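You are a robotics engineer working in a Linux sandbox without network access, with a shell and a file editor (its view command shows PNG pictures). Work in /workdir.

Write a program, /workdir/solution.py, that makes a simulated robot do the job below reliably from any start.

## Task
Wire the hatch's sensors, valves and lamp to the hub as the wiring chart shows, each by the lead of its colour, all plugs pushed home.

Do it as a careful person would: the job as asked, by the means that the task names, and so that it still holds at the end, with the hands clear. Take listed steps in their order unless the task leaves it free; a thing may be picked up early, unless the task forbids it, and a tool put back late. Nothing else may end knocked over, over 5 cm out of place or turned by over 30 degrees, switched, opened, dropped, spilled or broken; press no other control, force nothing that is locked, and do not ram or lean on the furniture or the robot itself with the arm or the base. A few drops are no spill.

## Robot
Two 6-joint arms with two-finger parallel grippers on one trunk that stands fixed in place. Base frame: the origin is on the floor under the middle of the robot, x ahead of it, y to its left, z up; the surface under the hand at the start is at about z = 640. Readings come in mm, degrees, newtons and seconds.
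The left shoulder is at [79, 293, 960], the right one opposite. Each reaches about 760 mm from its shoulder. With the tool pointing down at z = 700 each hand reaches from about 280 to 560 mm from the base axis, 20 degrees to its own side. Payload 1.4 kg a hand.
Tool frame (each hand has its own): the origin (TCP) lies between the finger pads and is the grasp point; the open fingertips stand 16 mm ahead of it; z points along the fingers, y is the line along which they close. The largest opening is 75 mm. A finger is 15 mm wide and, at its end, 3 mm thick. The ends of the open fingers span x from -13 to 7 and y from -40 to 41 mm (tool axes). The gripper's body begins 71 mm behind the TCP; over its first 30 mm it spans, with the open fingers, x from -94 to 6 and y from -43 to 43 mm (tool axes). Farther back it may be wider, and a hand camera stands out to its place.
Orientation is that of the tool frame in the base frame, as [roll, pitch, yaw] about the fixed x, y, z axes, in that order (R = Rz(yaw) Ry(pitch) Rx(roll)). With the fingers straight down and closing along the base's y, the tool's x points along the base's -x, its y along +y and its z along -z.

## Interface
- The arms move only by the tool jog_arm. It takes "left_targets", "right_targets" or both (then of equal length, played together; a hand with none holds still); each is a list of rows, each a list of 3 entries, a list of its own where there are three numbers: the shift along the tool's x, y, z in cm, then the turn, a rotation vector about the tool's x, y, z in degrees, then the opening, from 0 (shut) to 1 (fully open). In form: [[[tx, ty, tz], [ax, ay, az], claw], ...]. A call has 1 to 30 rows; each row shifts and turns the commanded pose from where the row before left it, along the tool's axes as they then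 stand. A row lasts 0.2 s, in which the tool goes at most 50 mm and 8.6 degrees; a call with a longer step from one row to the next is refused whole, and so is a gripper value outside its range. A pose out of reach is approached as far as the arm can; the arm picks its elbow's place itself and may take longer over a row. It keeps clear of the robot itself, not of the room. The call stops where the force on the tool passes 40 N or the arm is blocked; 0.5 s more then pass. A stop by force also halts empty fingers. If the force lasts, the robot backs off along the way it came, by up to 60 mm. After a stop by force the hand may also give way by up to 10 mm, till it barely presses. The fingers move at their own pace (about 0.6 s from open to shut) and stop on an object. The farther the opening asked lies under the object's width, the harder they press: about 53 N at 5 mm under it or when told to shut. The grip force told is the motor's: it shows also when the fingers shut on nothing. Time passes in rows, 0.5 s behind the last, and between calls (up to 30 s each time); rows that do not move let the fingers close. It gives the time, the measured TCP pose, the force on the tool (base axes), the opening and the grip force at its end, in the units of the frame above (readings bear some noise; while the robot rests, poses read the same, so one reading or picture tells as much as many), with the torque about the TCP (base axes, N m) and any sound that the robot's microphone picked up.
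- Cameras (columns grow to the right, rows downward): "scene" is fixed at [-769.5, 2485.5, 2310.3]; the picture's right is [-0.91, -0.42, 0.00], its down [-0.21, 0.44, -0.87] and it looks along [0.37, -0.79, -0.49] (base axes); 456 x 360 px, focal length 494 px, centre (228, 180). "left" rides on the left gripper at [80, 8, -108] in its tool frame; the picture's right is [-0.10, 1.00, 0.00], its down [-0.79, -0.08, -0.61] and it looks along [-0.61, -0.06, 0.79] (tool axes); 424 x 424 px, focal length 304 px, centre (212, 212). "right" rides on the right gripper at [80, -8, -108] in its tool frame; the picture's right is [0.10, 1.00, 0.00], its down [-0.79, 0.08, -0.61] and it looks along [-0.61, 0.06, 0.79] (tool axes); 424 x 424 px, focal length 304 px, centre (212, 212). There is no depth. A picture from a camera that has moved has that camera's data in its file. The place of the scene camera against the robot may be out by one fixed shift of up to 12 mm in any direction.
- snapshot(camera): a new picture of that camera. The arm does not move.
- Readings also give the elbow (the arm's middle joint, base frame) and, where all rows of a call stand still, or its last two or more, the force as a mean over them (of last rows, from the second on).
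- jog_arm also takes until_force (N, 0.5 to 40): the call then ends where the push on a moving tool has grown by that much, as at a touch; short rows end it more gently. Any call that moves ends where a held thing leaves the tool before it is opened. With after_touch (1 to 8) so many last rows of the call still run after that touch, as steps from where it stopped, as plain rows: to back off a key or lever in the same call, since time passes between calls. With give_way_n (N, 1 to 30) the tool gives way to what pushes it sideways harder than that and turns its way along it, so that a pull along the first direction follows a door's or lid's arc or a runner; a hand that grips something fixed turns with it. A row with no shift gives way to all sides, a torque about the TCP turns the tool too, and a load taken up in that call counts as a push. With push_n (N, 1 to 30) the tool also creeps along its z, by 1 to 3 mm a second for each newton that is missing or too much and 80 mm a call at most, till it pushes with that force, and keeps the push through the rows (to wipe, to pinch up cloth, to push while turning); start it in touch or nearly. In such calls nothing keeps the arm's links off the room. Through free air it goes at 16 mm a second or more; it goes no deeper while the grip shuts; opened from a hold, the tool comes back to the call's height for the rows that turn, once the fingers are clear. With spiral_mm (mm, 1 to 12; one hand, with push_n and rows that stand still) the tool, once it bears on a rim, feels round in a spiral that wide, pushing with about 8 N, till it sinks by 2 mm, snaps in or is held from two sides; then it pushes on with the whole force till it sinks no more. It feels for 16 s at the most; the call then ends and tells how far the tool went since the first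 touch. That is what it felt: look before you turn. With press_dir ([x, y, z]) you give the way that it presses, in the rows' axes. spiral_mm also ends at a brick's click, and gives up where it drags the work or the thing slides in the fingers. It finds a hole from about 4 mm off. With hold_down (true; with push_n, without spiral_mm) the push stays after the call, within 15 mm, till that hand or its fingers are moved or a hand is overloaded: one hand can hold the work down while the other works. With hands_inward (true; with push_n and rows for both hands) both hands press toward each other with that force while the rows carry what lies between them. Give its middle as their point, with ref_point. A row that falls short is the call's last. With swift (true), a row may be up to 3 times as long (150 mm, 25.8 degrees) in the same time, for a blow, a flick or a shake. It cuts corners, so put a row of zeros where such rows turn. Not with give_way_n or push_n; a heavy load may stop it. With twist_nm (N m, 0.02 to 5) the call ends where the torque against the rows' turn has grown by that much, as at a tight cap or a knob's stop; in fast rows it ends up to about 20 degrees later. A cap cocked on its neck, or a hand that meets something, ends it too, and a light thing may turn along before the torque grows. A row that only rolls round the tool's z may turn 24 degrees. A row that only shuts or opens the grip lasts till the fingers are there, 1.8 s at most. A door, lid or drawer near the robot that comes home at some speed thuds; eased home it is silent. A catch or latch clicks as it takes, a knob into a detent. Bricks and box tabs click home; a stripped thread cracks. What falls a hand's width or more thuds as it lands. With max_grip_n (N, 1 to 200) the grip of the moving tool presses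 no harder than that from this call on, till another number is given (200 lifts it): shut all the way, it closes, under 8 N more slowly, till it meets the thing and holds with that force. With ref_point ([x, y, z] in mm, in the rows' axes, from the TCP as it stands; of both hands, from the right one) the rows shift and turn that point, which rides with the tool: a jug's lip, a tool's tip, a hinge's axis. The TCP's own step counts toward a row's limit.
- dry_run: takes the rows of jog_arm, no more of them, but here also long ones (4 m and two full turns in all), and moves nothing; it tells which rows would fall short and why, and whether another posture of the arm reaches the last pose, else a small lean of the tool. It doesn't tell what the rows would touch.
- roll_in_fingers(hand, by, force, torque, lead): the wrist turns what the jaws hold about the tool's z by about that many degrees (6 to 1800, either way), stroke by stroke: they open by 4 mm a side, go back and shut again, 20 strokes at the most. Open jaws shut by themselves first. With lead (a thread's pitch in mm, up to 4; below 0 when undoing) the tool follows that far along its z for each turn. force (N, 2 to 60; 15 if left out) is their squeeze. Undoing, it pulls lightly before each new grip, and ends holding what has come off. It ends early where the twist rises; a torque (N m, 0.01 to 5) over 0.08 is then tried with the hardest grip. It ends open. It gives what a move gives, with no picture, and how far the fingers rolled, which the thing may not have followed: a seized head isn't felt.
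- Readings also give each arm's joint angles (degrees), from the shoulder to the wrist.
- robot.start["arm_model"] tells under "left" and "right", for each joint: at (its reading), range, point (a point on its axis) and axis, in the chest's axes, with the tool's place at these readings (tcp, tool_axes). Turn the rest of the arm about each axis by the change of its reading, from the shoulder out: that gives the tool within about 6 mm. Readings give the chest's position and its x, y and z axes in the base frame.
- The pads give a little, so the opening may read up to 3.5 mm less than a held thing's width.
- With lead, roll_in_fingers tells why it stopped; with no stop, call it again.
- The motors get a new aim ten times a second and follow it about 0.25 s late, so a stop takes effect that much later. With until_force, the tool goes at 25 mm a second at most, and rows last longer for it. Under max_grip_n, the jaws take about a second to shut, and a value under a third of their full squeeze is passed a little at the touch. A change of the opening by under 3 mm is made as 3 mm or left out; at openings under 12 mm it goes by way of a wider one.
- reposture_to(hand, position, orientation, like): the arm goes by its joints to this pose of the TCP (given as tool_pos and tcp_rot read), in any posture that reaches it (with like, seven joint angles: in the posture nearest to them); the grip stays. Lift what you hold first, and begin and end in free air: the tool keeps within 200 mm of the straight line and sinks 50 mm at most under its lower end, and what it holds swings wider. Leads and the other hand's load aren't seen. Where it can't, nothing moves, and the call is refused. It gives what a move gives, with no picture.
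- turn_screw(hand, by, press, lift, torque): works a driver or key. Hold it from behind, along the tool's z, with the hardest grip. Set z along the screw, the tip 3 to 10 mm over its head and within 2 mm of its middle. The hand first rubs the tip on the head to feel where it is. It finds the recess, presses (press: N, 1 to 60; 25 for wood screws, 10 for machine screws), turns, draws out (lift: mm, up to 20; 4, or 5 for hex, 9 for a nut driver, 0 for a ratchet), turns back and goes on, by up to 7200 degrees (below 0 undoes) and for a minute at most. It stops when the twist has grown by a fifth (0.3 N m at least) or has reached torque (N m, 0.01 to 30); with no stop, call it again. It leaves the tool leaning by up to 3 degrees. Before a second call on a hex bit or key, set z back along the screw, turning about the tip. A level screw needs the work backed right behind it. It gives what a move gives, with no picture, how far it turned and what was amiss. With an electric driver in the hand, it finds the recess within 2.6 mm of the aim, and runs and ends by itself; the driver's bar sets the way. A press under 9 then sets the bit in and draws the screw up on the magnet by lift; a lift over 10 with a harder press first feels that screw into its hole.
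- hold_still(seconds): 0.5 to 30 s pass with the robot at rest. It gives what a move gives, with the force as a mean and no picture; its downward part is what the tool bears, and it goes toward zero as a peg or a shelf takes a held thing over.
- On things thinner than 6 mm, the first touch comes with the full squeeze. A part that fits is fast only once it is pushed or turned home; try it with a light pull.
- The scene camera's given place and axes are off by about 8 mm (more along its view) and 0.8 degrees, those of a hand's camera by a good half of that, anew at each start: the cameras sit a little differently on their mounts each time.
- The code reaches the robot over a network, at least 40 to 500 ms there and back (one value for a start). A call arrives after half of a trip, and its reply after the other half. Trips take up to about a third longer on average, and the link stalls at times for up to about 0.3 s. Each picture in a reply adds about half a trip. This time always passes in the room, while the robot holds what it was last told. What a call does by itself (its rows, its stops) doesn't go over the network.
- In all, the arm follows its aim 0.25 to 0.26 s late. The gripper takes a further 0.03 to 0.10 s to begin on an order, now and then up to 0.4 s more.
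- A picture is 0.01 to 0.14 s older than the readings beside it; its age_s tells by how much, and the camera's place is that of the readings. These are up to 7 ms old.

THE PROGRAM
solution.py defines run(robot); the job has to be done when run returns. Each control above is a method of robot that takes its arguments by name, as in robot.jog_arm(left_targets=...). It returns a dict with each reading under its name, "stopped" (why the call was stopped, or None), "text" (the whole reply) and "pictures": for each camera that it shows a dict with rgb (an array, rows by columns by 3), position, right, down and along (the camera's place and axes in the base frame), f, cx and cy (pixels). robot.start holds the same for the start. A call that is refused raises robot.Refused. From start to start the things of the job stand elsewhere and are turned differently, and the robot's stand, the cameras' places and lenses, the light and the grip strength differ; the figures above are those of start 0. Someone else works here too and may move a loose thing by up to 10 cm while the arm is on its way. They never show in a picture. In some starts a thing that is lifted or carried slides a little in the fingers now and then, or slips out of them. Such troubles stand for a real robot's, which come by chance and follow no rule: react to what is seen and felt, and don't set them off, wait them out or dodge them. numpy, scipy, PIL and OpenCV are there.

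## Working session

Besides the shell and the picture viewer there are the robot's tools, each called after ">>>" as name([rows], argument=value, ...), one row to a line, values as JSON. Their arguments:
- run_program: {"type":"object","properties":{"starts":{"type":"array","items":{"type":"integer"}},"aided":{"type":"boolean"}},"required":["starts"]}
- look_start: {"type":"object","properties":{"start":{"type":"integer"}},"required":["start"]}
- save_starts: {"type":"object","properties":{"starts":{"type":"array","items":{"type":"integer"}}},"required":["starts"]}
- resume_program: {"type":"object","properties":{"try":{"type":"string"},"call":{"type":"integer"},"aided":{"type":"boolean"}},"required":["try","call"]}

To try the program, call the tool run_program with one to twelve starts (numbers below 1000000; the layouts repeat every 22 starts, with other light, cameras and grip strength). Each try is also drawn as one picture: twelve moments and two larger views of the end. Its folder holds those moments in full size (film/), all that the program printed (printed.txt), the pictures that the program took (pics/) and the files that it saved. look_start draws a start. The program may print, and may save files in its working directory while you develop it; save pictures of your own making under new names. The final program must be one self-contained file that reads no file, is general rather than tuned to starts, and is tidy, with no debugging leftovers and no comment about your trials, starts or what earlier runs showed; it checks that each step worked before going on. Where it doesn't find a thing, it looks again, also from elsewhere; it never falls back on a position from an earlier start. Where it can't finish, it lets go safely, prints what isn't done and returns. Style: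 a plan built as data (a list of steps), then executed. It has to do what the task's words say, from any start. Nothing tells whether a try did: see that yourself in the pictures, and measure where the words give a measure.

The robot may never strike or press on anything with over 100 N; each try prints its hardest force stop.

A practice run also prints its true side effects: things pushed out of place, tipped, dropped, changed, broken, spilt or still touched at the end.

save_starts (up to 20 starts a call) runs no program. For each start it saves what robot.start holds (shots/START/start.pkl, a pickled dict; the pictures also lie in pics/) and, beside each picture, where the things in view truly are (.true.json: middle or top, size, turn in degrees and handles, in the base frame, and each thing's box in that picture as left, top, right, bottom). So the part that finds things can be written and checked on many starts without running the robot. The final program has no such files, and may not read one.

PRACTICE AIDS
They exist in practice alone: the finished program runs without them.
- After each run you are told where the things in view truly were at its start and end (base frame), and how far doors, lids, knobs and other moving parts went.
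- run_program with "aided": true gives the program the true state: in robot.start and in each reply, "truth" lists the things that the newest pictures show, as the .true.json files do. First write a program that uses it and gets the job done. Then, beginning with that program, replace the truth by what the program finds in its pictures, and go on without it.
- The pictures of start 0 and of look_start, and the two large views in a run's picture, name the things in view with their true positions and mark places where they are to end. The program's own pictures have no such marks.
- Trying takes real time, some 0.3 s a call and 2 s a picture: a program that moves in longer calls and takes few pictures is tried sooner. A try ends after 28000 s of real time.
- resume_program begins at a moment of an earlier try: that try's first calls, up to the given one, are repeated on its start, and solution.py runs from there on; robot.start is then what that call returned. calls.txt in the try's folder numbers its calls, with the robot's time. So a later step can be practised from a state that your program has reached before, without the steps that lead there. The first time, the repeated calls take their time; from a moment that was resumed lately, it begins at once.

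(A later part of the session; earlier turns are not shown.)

View /workdir/dev/v.png

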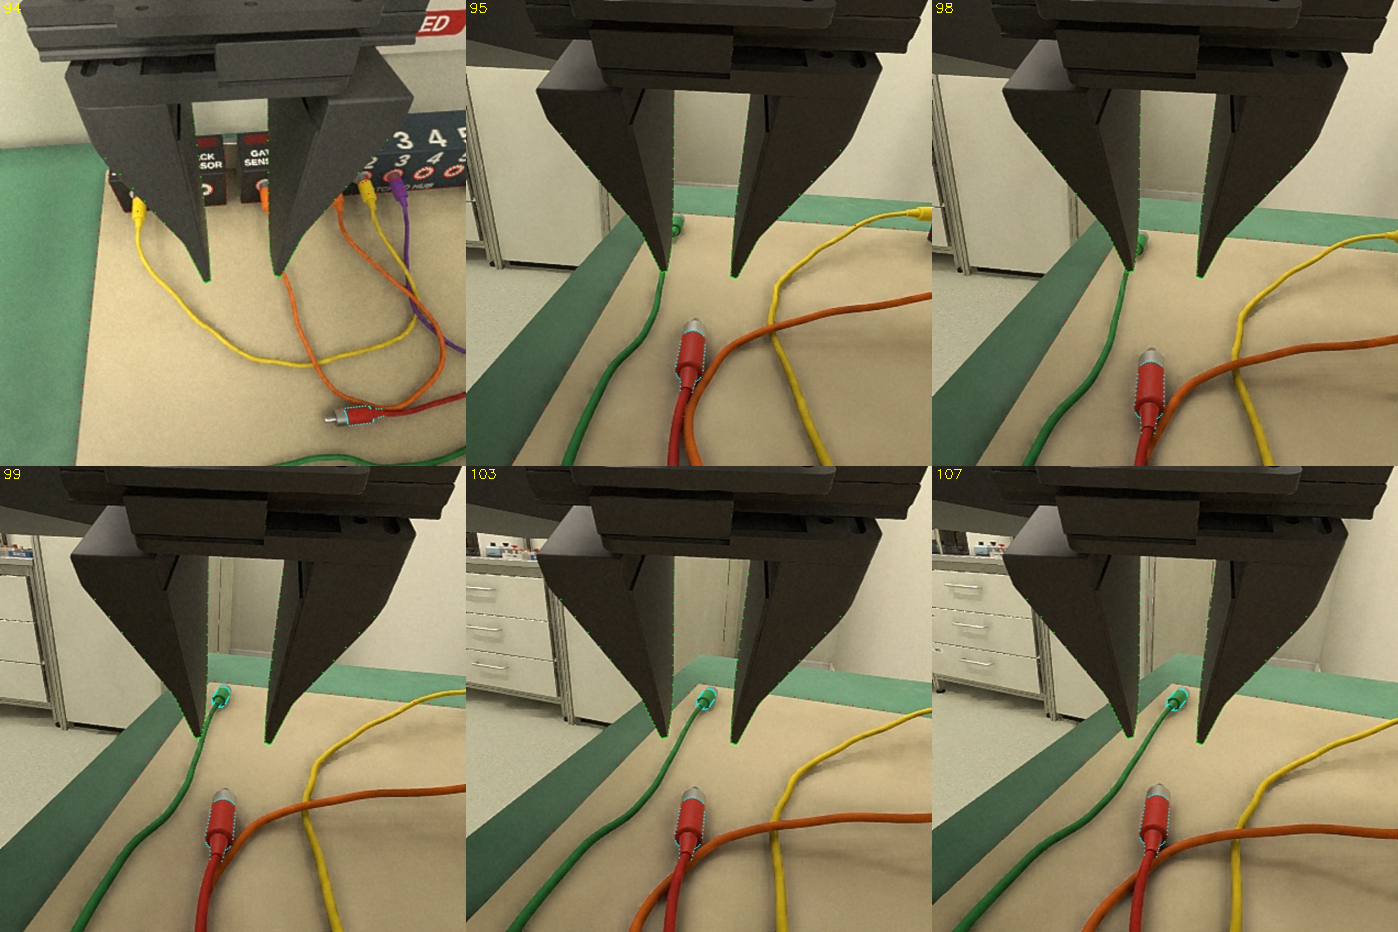

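```bash
cd /workdir && head -c 29500 src/b_vision.py
```

```text
# ---------------------------------------------------------------- pictures and outlines

CHANNELS = {name: 2 * unit(np.subtract(colour, np.mean(colour))) for name, colour in COLOURS.items()}
CHANNELS["light"] = np.array([0.35, 0.55, 0.10])


def tint(rgb):
    """A colour without its brightness."""
    logs = np.log(np.add(rgb, 0.05))
    return logs - logs.mean(-1, keepdims=True)


class Picture:
    """A hand camera's picture, with colours scaled so that the plate is white."""

    def __init__(self, shot, plate_colour):
        self.rgb = np.asarray(shot["rgb"], np.float32) / np.float32(plate_colour)
        self.focal = shot["f"]
        self.centre = np.array([shot["cx"], shot["cy"]])
        self.size = np.array(self.rgb.shape[1::-1])
        self.free = np.ones(self.rgb.shape[:2], np.uint8)
        self.view = None
        self.slopes, self.likenesses = {}, {}

    def channel(self, name):
        return self.rgb @ np.float32(CHANNELS[name])

    def likeness(self, name):
        """How much (0 to 1) each pixel has the colour of a lead, or that of metal."""
        if name not in self.likenesses:
            tints = tint(cv2.GaussianBlur(self.rgb, (0, 0), 0.7))
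            if name == "metal":
                amount = 1 - norm(tints - tint(METAL_COLOUR), axis=2) / norm(tint(METAL_COLOUR))
            else:
                nearest = (tints @ unit(tint(list(COLOURS.values()))).T).argmax(2) == list(COLOURS).index(name)
                amount = nearest * (tints @ tint(COLOURS[name])) / norm(tint(COLOURS[name])) ** 2
            self.likenesses[name] = np.float32(np.clip((amount - 0.25) / 0.35, 0, 1) * self.free)
        return self.likenesses[name]

    def slope(self, name, blur):
        """The direction in which a channel falls, of length 1 at clear edges, with a rim of zeros."""
        if (name, blur) not in self.slopes:
            slope = -blur * np.dstack(np.gradient(cv2.GaussianBlur(self.channel(name), (0, 0), blur))[::-1])
            slope *= self.free[..., None] / np.sqrt((slope ** 2).sum(2, keepdims=True) + 0.05 ** 2)
            self.slopes[name, blur] = np.pad(slope, ((1, 1), (1, 1), (0, 0)))
        return self.slopes[name, blur]

    def project(self, view, points):
        """Pixels of points; view takes them to the camera's frame."""
        seen = carry(view, points)
        return seen[..., :2] / np.maximum(seen[..., 2:], 1.0) * self.focal + self.centre

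    def rays(self, pixels):
        return unit(np.c_[(pixels - self.centre) / self.focal, np.ones(len(pixels))])

    def covered(self, mask):
        """A copy in which the pixels of a mask, and those next to them, count as hidden."""
        rest = copy.copy(self)
        rest.free = self.free & (cv2.dilate(mask, cv2.getStructuringElement(cv2.MORPH_ELLIPSE, (7, 7))) == 0)
        rest.slopes, rest.likenesses = {}, {}
        return rest

    def without(self, view, hulls):
        """A copy in which the convex hulls of these sets of points count as hidden."""
        mask = np.zeros_like(self.free)
        for points in hulls:
            if carry(view, points)[:, 2].min() > 1:
                cv2.fillConvexPoly(mask, cv2.convexHull(self.project(view, points).clip(-5000, 5000).astype(np.int32)), 1)
        return self.covered(mask)

    def without_other_leads(self, colour):
        mask = np.uint8(sum(self.likeness(other) for other in COLOURS if other != colour) > 0.8)
        return self.covered(cv2.morphologyEx(mask, cv2.MORPH_OPEN, np.ones((4, 4))))

    def shows(self, pixels):
        cell = np.clip(pixels, 0, self.size - 1).astype(int)
        inside = np.all((pixels > 3) & (pixels < self.size - 3), axis=-1)
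        return inside & (self.free[cell[..., 1], cell[..., 0]] > 0)


def camera_pose(shot):
    return frame_of_axes(shot["position"], [shot["right"], shot["down"], shot["along"]])


def sample(image, pixels):
    """Values of an image at a grid (rows, columns, 2) of pixels."""
    return cv2.remap(image, np.float32(pixels - 0.5), None, cv2.INTER_LINEAR, borderMode=cv2.BORDER_REPLICATE)


def peaks(image, least, apart, most):
    """Columns and rows of the highest local maxima."""
    rows, columns = np.nonzero((image >= cv2.dilate(image, np.ones((apart, apart)))) & (image > least))
    return np.c_[columns, rows][np.argsort(-image[rows, columns])[:most]]


class Outline:
    """Points on the edges of a thing, each with the edge's course and the side on which a channel falls."""

    def __init__(self):
        self.points = self.courses = self.falls = np.zeros((0, 3))
        self.channels = np.zeros(0, str)

    def add(self, points, courses, falls, channel):
        self.points = np.r_[self.points, points]
        self.courses = np.r_[self.courses, np.broadcast_to(courses, points.shape)]
        self.falls = np.r_[self.falls, np.broadcast_to(falls, points.shape)]
        self.channels = np.r_[self.channels, [channel] * len(points)]

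    def line(self, start, end, fall, count, channel="light"):
        self.add(np.linspace(start, end, 2 * count + 1)[1::2], unit(np.subtract(end, start)), fall, channel)

    def arc(self, centre, radius, spokes, falls, channel="light"):
        """Points of a circle round the x axis."""
        self.add(centre + radius * spokes, np.cross([1, 0, 0], spokes), falls, channel)

    def seen(self, picture, view):
        """Pixels of the points, and the edges' normals there."""
        pixels = picture.project(view, self.points)
        normals = unit(picture.project(view, self.points + 0.1 * self.courses) - pixels)[:, ::-1] * [1, -1]
        falls = picture.project(view, self.points + 0.1 * self.falls) - pixels
        return pixels, normals * np.sign((falls * normals).sum(1, keepdims=True))


def spokes_at(angles):
    angles = np.radians(angles)
    return np.c_[np.zeros(len(angles)), np.cos(angles), np.sin(angles)]


def plate_outline(eye):
    outline = Outline()
    spokes = spokes_at(np.arange(0, 360, 22.5))
    for y in SOCKETS.values():
        outline.arc([RING_X, y, SOCKET_Z], RING_OUTER, spokes, spokes)
        outline.arc([RING_X, y, SOCKET_Z], RING_INNER, spokes[::2], -spokes[::2])
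    dark_boxes = [(y, DEVICE_HALF, DEVICE_TOP) for name, y in DEVICES.items() if "sensor" in name]
    for y, half, top in dark_boxes + [(0, HUB_HALF, HUB_TOP)]:
        outline.line([FACE_X, y - half, 0], [FACE_X, y + half, 0], [0, 0, 1], round(half / 5))
        if eye[2] > top + 10:
            outline.line([BACK_X, y - half, top], [BACK_X, y + half, top], [0, 0, -1], round(half / 5))
        for side in (1, -1):
            edge = y + side * half
            if (eye[1] - edge) * side < 0:
                outline.line([FACE_X, edge, 0], [FACE_X, edge, top], [0, -side, 0], 6)
                outline.line([FACE_X, edge, top], [BACK_X, edge, top], [0, -side, 0], 4)
    for name, y in DEVICES.items():
        if "sensor" not in name:
            outline.line([FACE_X, y - DEVICE_HALF, 0], [FACE_X, y + DEVICE_HALF, 0], [0, 0, -1], 5, "blue")
    near, half = -PLATE_HALF[0], PLATE_HALF[1]
    outline.line([near, -half, 0], [near, half, 0], [-1, 0, 0], 30, "red")
    for side in (1, -1):
        outline.line([near, side * half, 0], [FACE_X, side * half, 0], [0, side, 0], 20, "red")
    return outline


def finger_corners(corners, opening):
    return [(corners + [0, opening / 2, 0]) * [1, side, 1] for side in (1, -1)]


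def gripper_hulls(opening):
    bar = [[x, y, z] for x, z in ((9, -57), (-30, -110)) for y in (90, -90)]
    return finger_corners(np.r_[FINGER, [[-70, 0, -60], [9, 22, -64]]], opening) + [bar]


def fingers_outline(eye, opening):
    outline = Outline()
    for side, corners in zip((1, -1), finger_corners(FINGER, opening)):
        for start, end, count in zip(corners, corners[1:], (14, 6, 4, 10, 8)):
            outline.line(start, end, side * unit(np.cross(start - eye, end - start)), count)
    return outline


def plug_outline(eye, colour):
    outline = Outline()
    facing = np.degrees(np.arctan2(eye[2], eye[1]))
    back = np.array([-1.0, 0, 0])
    for start, end, radii, count in ((COLLAR_END + 1, BODY_END - 1, (PLUG_RADIUS, PLUG_RADIUS), 8),
                                     (BODY_END + 5, BOOT_END, (np.mean(BOOT_RADII) + 0.2, BOOT_RADII[1]), 3)):
        grazing = np.degrees(np.arccos(min(radii[0] / norm(eye[1:]), 1)))
        for spoke in spokes_at([facing - grazing, facing + grazing]):
            outline.line(start * back + radii[0] * spoke, end * back + radii[1] * spoke, spoke, count, colour)
    outline.arc(COLLAR_END * back, PLUG_RADIUS, spokes_at(facing + np.linspace(-50, 50, 10)), -back, colour)
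    shoulders = facing + 180 * (eye[0] < -BODY_END) + np.array([-72, -61, -50, -40, 40, 50, 61, 72])
    outline.arc(BODY_END * back, PLUG_RADIUS - 0.4, spokes_at(shoulders), back, colour)
    return outline


def plug_hull(pose):
    rim = PLUG_RADIUS * spokes_at(np.arange(0, 360, 30))
    return carry(pose, np.r_[rim - [PIN_END, 0, 0], rim - [BODY_END, 0, 0], rim / 2 - [BOOT_END, 0, 0]])


# ---------------------------------------------------------------- matching outlines to pictures

Match = namedtuple("Match", "step information share count")
EDGE_NOISE = 0.8


def find_edges(picture, channels, pixels, normals, reach):
    """For each point: how far along its normal the edge lies, and how clear it is (0 to 1)."""
    along = np.arange(-reach - 2, reach + 2.01, 0.5)
    profiles = np.zeros((len(pixels), len(along)))
    for name in set(channels):
        image, chosen = picture.channel(name), channels == name
        for aside in (-1, 0, 1):
            middles = pixels[chosen] + aside * normals[chosen, ::-1] * [1, -1]
            profiles[chosen] += sample(image, middles[:, None] + along[:, None] * normals[chosen, None]) / 3
    fall = -2 * gaussian_filter1d(profiles, 1.6, axis=1, order=1, mode="nearest")
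    crest = (fall[:, 1:-1] >= fall[:, :-2]) & (fall[:, 1:-1] > fall[:, 2:]) & (np.abs(along[1:-1]) <= reach)
    score = crest * np.sqrt(fall[:, 1:-1].clip(0)) * np.exp(-0.5 * (along[1:-1] / reach) ** 2)
    best = score.argmax(1) + 1
    before, top, after = (fall[np.arange(len(best)), best + k] for k in (-1, 0, 1))
    offsets = along[best] + 0.25 * np.clip((before - after) / np.minimum(before - 2 * top + after, -1e-9), -1, 1)
    return offsets, (score.max(1) > 0) * np.clip((top - 0.015) / 0.04, 0, 1)


def rate_views(picture, outline, views, blur):
    """How well the outline fits the picture under each of many similar views."""
    pixels, normals = outline.seen(picture, views[0])
    near = np.all((pixels > -60) & (pixels < picture.size + 60), axis=1)
    scores = np.zeros(len(views))
    for name in set(outline.channels[near]):
        chosen = near & (outline.channels == name)
        slope = picture.slope(name, blur)
        cells = np.clip(picture.project(views, outline.points[chosen]) + 1, 0, picture.size + 1).astype(int)
        agreement = np.einsum("vpk,pk->vp", slope[cells[..., 1], cells[..., 0]], normals[chosen])
        scores += (agreement * np.abs(agreement)).sum(1)
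    return scores


def match(picture, outline_from, view_for, doubt):
    """Find the step (six numbers, with covariance doubt) for which view_for(step) lays an outline on the picture.

    Also gives the information that the edges hold on the step, and the share of them that was found.
    """
    def outline_at(step):
        views = view_for(step + np.r_[np.zeros((1, 6)), 0.01 * np.eye(6)])
        outline = outline_from(inv(views[0])[:3, 3])
        pixels, normals = outline.seen(picture, views[0])
        slopes = ((picture.project(views[1:], outline.points) - pixels) * normals).sum(2).T / 0.01
        return outline, pixels, normals, slopes, picture.shows(pixels)

    step, prior = np.zeros(6), inv(doubt)
    outline, _, _, slopes, shown = outline_at(step)
    if shown.sum() < 6:
        return Match(step, np.zeros((6, 6)), 0.0, 0)
    scatter = np.percentile(np.sqrt(((slopes[shown] @ doubt) * slopes[shown]).sum(1)), 80)
    dice, parents, scale = np.random.default_rng(0), step[None], 1.3
    while scatter * scale > 1.5:
        count = int(np.clip(150 * scatter * scale, 400, 3000))
        trials = np.resize(parents, (count, 6)) + scale * dice.multivariate_normal(np.zeros(6), doubt, count)
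        trials = np.r_[parents, trials]
        scores = rate_views(picture, outline, view_for(trials), np.clip(scatter * scale / 5, 1.2, 3.5))
        parents = trials[np.argsort(0.1 * ((trials @ prior) * trials).sum(1) - scores)[:8]]
        scale *= 0.4
    step = parents[0]
    for reach in (5, 3, 2, 2):
        outline, pixels, normals, slopes, shown = outline_at(step)
        offsets, clear = find_edges(picture, outline.channels, pixels, normals, reach)
        change = np.zeros(6)
        for _ in range(4):
            misfit = offsets - slopes @ change
            weights = shown * clear / (1 + (misfit / (0.3 * reach)) ** 2) / EDGE_NOISE ** 2
            information = (slopes.T * weights) @ slopes
            change = np.linalg.solve(information + prior, (slopes.T * weights) @ offsets - prior @ step)
        step = step + change
    found = shown & (clear > 0.1) & (np.abs(misfit) < 1.2)
    return Match(step, information, found.sum() / max(shown.sum(), 6), shown.sum())


def find_rings(picture):
    """Pixels of things that look like a socket's ring, seen from above."""
    light = picture.channel("light")
    likeness = np.zeros_like(light)
    for radius, squash in itertools.product((5, 6, 7.2, 8.6, 10.4), (0.65, 0.85)):
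        half = int(1.4 * radius)
        down, across = np.mgrid[-half:half + 1, -half:half + 1]
        distance = np.hypot(across, down / squash) / radius
        ring = cv2.GaussianBlur(np.float32(np.select([distance < 0.45, distance < 1], [0, 1], 0.35)), (0, 0), 0.9)
        found = cv2.matchTemplate(light, ring, cv2.TM_CCOEFF_NORMED)
        likeness = np.maximum(likeness, np.pad(found, half))
    return peaks(likeness * picture.free, 0.45, 11, 14) + 0.5


def find_plate(picture, camera):
    """The view of the plate, from pairs of rings and the camera's rough pose in the base frame; or None."""
    rays = picture.rays(find_rings(picture)) @ camera[:3, :3].T
    rays = rays[rays[:, 2] < -0.2]
    spots = rays * (PLATE_HEIGHT + SOCKET_Z - camera[2, 3]) / rays[:, 2:]
    row = sorted(SOCKETS.values())
    outline = plate_outline(np.array([-150.0, 0, 400]))
    guesses = []
    for (right, left), (right_y, left_y) in itertools.product(itertools.permutations(spots, 2), zip(row, row[1:])):
        if abs((left - right)[0]) > 0.4 * (left - right)[1] or not 0.78 < norm(left - right) / (left_y - right_y) < 1.28:
            continue
        views = []
        for rise, pitch in itertools.product((0, -0.05, 0.05, -0.1, 0.1), (0, -3, 3, -6, 6, -9, 9)):
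            between = left * (1 + rise * norm(left - right) / norm(left)) - right
            y_axis = unit(between)
            x_axis = unit(np.cross(y_axis, [0, 0, 1]))
            ring = frame_of_axes(camera[:3, 3] + right * (left_y - right_y) / norm(between),
                                 [x_axis, y_axis, np.cross(x_axis, y_axis)])
            views.append(inv(camera) @ ring @ frame(pitch=pitch) @ frame(-RING_X, -right_y, -SOCKET_Z))
        scores = rate_views(picture, outline, np.array(views), 2.0)
        guesses.append((scores.max(), views[scores.argmax()]))
    best_score, best_view = 100.0, None
    for _, view in sorted(guesses, key=lambda guess: -guess[0])[:8]:
        def view_for(step):
            return view @ frame(x=FACE_X) @ twist(step) @ frame(x=-FACE_X)
        found = match(picture, plate_outline, view_for, spread(4, 4, 4, 2, 3, 2))
        view = view_for(found.step)
        score = rate_views(picture, plate_outline(inv(view)[:3, 3]), view[None], 1.2)[0]
        if score > best_score and found.share > 0.75:
            best_score, best_view = score, view
    return best_view


def find_shifted_plate(picture, view):
    """The view of a plate that may have slid on the bench since this view held."""
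    shifts = np.array([[x, y, 0, 0, 0, yaw] for x in range(-120, 121, 5) for y in range(-120, 121, 5)
                       for yaw in np.arange(-12, 12.1, 1.5)])
    shifts = shifts[np.argsort(norm(shifts, axis=1))]
    for _ in range(2):
        views = view @ twist(shifts)
        scores = rate_views(picture, plate_outline(inv(view)[:3, 3]), views, 2.5)
        view = views[np.argmax(scores - norm(shifts, axis=1) / 50)]
    return view


def rate_plugs(picture, colour, poses):
    """How much the colours in the picture look like a plug (about 1 at best) at each of these poses."""
    def mean(image, lengths, widths, radius=PLUG_RADIUS):
        points = [tips - length * axes + width * across + np.sqrt(max(radius ** 2 - width ** 2, 0)) * facing
                  for length in lengths for width in widths]
        pixels = picture.project(picture.view, np.stack(points, axis=1))
        return (sample(image, pixels) * picture.shows(pixels)).mean(1)

    tips, axes = poses[:, :3, 3], poses[:, :3, 0]
    across = unit(np.cross(axes, tips - inv(picture.view)[:3, 3]))
    facing = np.cross(axes, across)
    coloured, metal = picture.likeness(colour), picture.likeness("metal")
    return (0.8 * mean(coloured, (20, 24, 28, 32, 36), (-4.8, -3, 3, 4.8)) + 0.2 * mean(coloured, (42, 46, 50), (0,), 0)
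            + 0.2 * mean(metal, (9, 12), (-3, 0, 3)) + 0.5 * mean(1 - coloured, (2, 6, 10, 13), (-4, 0, 4))
            + 0.5 * mean(1 - coloured, (16, 22, 28, 34, 44, 50), (-9.5, 9.5)) - 1.2)


def match_plug(picture, colour, pose, doubt):
    """A plug's pose refined from the picture, and the share of its outline that is seen there."""
    found = match(picture.without_other_leads(colour), lambda eye: plug_outline(eye, colour),
                  lambda step: picture.view @ pose @ twist(step), doubt)
    return pose @ twist(found.step), found.share * min(found.count / 24, 1)


def find_plugs(picture, colour):
    """Poses of the plugs of this colour that lie about, the likeliest first."""
    eye = inv(picture.view)
    mask = cv2.morphologyEx(np.uint8(picture.likeness(colour) > 0.5), cv2.MORPH_CLOSE, np.ones((3, 3)))
    thickness = cv2.GaussianBlur(cv2.distanceTransform(mask, cv2.DIST_L2, 5), (0, 0), 1.5)
    spots = peaks(thickness, 1.5, 11, 200)
    rays = picture.rays(spots + 0.5) @ eye[:3, :3].T
    ranges = np.zeros(len(rays))
    for _ in range(3):
        heights = ground(eye[:3, 3] + ranges[:, None] * rays) + PLUG_RADIUS
        ranges = (heights - eye[2, 3]) / np.minimum(rays[:, 2], -0.05)
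    radii = thickness[spots[:, 1], spots[:, 0]] * ranges / picture.focal
    shifts = [[x, y, 0, 0, 0, yaw] for x in range(-6, 7, 3) for y in range(-6, 7, 3) for yaw in range(-180, 180, 10)]
    trials = twist(shifts) @ frame(x=(COLLAR_END + BODY_END) / 2)
    plugs = []
    for place, radius in zip(eye[:3, 3] + ranges[:, None] * rays, radii):
        if 2.6 < radius < 10 and place[0] < FACE_X and np.all(np.abs(place[:2]) < PLATE_HALF + 150):
            poses = frame(*place) @ trials
            scores = rate_plugs(picture, colour, poses)
            if scores.max() > 0.4:
                pose, share = match_plug(picture, colour, poses[scores.argmax()], lying_doubt(2.5, 7))
                plugs.append((share * rate_plugs(picture, colour, pose[None])[0], pose))
    plugs.sort(key=lambda plug: -plug[0])
    DBG[:] = plugs  #D
    return [pose for n, (score, pose) in enumerate(plugs)
            if score > 0.45 and all(norm(middle(pose) - middle(other)) > 12 for _, other in plugs[:n])]


def find_in_socket(picture, colour, socket):
    """The pose of the plug of this colour that sticks in a socket, however deep; or None."""
    poses = socket_pose(socket) @ twist(np.outer(np.arange(-10, 3, 0.5), [1, 0, 0, 0, 0, 0]))
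    outline = plug_outline(inv(picture.view @ poses[-1])[:3, 3], colour)
    scores = rate_views(picture, outline, picture.view @ poses, 1.2) / len(outline.points) + rate_plugs(picture, colour, poses)
    show_plug(picture, colour, poses[scores.argmax()]); note("SEATED", socket, poses[scores.argmax(), :1, 3] - HOME_X, scores.max() / 2)  #D
    return poses[scores.argmax()] if scores.max() > 0.8 else None


class CableMap:
    """Where on the plate each colour was last seen."""

    CELL = 2.0
    CELLS = np.dstack(np.meshgrid(np.arange(-PLATE_HALF[0], FACE_X, CELL), np.arange(-PLATE_HALF[1], PLATE_HALF[1], CELL),
                                  CABLE_RADIUS))
    # How high a cable hangs on its way down from a socket.
    DROOP = np.interp(CELLS[..., :1], [-70, 0, HOME_X - BOOT_END], [0, 16, SOCKET_Z - CABLE_RADIUS]) * [0, 0, 1]

    def __init__(self):
        self.layers = {colour: np.zeros(self.CELLS.shape[:2], np.float32) for colour in COLOURS}

    def update(self, picture, plugged):
        for colour, layer in self.layers.items():
            cells = self.CELLS + self.DROOP * (colour in plugged)
            pixels = picture.project(picture.view, cells)
            shown = picture.shows(pixels) & (norm(carry(picture.view, cells), axis=2) < 420)
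            layer[shown] = sample(picture.likeness(colour), pixels)[shown]

    def clutter(self, colour, plugs, margin=0):
        """How many square millimetres of other leads lie where the fingers close on each of these plugs."""
        width = PICK_OPENING / 2 + 3 + margin
        points = [[x, y, 0] for x in np.arange(-6 - margin, 7 + margin, self.CELL) for y in np.arange(-width, width + 1, self.CELL)]
        cells = (carry(plugs @ GRIP_SPOT, points)[..., :2] + PLATE_HALF) / self.CELL + 0.5
        return self.CELL ** 2 * sample(sum(self.layers.values()) - self.layers[colour], cells).sum(1)


# ---------------------------------------------------------------- reading the chart

# The wall behind the plate, in cells of one millimetre, as a reader sees it.
WALL = np.dstack(np.broadcast_arrays(220.0, np.arange(400, -400, -1), np.arange(440, 60, -1)[:, None]))


def rims(mask):
    return cv2.findContours(mask, cv2.RETR_EXTERNAL, cv2.CHAIN_APPROX_SIMPLE)[0]


def word_shape(ink):
    """Ink cut to its bounds and brought to one size, as a vector of length 1. A single sign keeps its proportions."""
    left, top, width, height = cv2.boundingRect(np.uint8(ink >= 0.5 * ink.max()))
    blur = 1.0
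    if width < height:
        left, width, blur = np.average(np.arange(ink.shape[1]), weights=ink.sum(0) + 1e-9) - height / 2, height, 2.8
    word = cv2.getRectSubPix(np.float32(ink), (width, height), (left + (width - 1) / 2, top + (height - 1) / 2))
    word = cv2.GaussianBlur(cv2.resize(word, (40, 14), interpolation=cv2.INTER_AREA), (0, 0), blur, sigmaY=1)
    return unit((word - word.mean()).ravel())


def printed(word):
    return word_shape(cv2.putText(np.zeros((90, 400), np.uint8), word.upper(), (30, 70), cv2.FONT_HERSHEY_SIMPLEX, 2, 255, 7))


def words_in_box(light, box, count):
    """The shapes of the one or two light words in a dark box, which is given as a rotated rectangle."""
    centre, size, angle = box
    level, half = (angle + 45) % 90 - 45, np.sort(size)[::-1] / 2 - [4, 1 + count]
    grid = np.dstack(np.meshgrid(*[np.arange(-reach, reach, 0.5) for reach in half]))
    patch = sample(light, grid @ frame(yaw=level)[:2, :2].T + centre + 0.5)
    ink = (patch - np.percentile(patch, 15, axis=1, keepdims=True)).clip(0)
    if count == 1:
        return [word_shape(ink)]
    third = ink.shape[1] // 3
    space = third + gaussian_filter1d(ink.max(0), 2)[third:2 * third].argmin()
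    return [word_shape(ink[:, :space]), word_shape(ink[:, space:])]


def read_rows(picture):
    """How well the chart's row of each colour reads as each device and as each port: two tables, 0 where unseen."""
    pixels = picture.project(picture.view, WALL)
    shown = picture.shows(pixels)
    light = sample(picture.channel("light"), pixels)
    paper = cv2.blur(cv2.dilate(light * shown, np.ones((41, 41))), (41, 41))
    dark = np.uint8(shown & (light < 0.5 * paper) & (np.ptp(sample(picture.rgb, pixels), axis=2) < 0.3 * paper))
    cv2.drawContours(dark, rims(dark), -1, 1, cv2.FILLED)
    dark = cv2.morphologyEx(cv2.morphologyEx(dark, cv2.MORPH_OPEN, np.ones((13, 5))), cv2.MORPH_CLOSE, np.ones((1, 31)))
    boxes = [cv2.minAreaRect(rim) for rim in rims(dark)]
    tables = np.zeros((2, len(COLOURS), len(DEVICES)))
    DBG[:] = light / (paper + 1e-6), dark  #D
    for row, colour in enumerate(COLOURS):
        _, cover, _, tag = cv2.minMaxLoc(cv2.blur(sample(picture.likeness(colour), pixels) * shown, (71, 21)))
        for box in boxes:
            across, down = np.subtract(box[0], tag)
            if cover > 0.4 and 70 < abs(across) < 220 and abs(down) < 14 and 18 < min(box[1]) < 40:
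                names = [name.split() for name in DEVICES] if across < 0 else [name.split()[-1:] for name in PORTS]
                words = words_in_box(light, box, len(names[0]))
                tables[int(across > 0), row] = [np.mean([shape @ printed(word) for shape, word in zip(words, name)])
                                                for name in names]
    return tables
```

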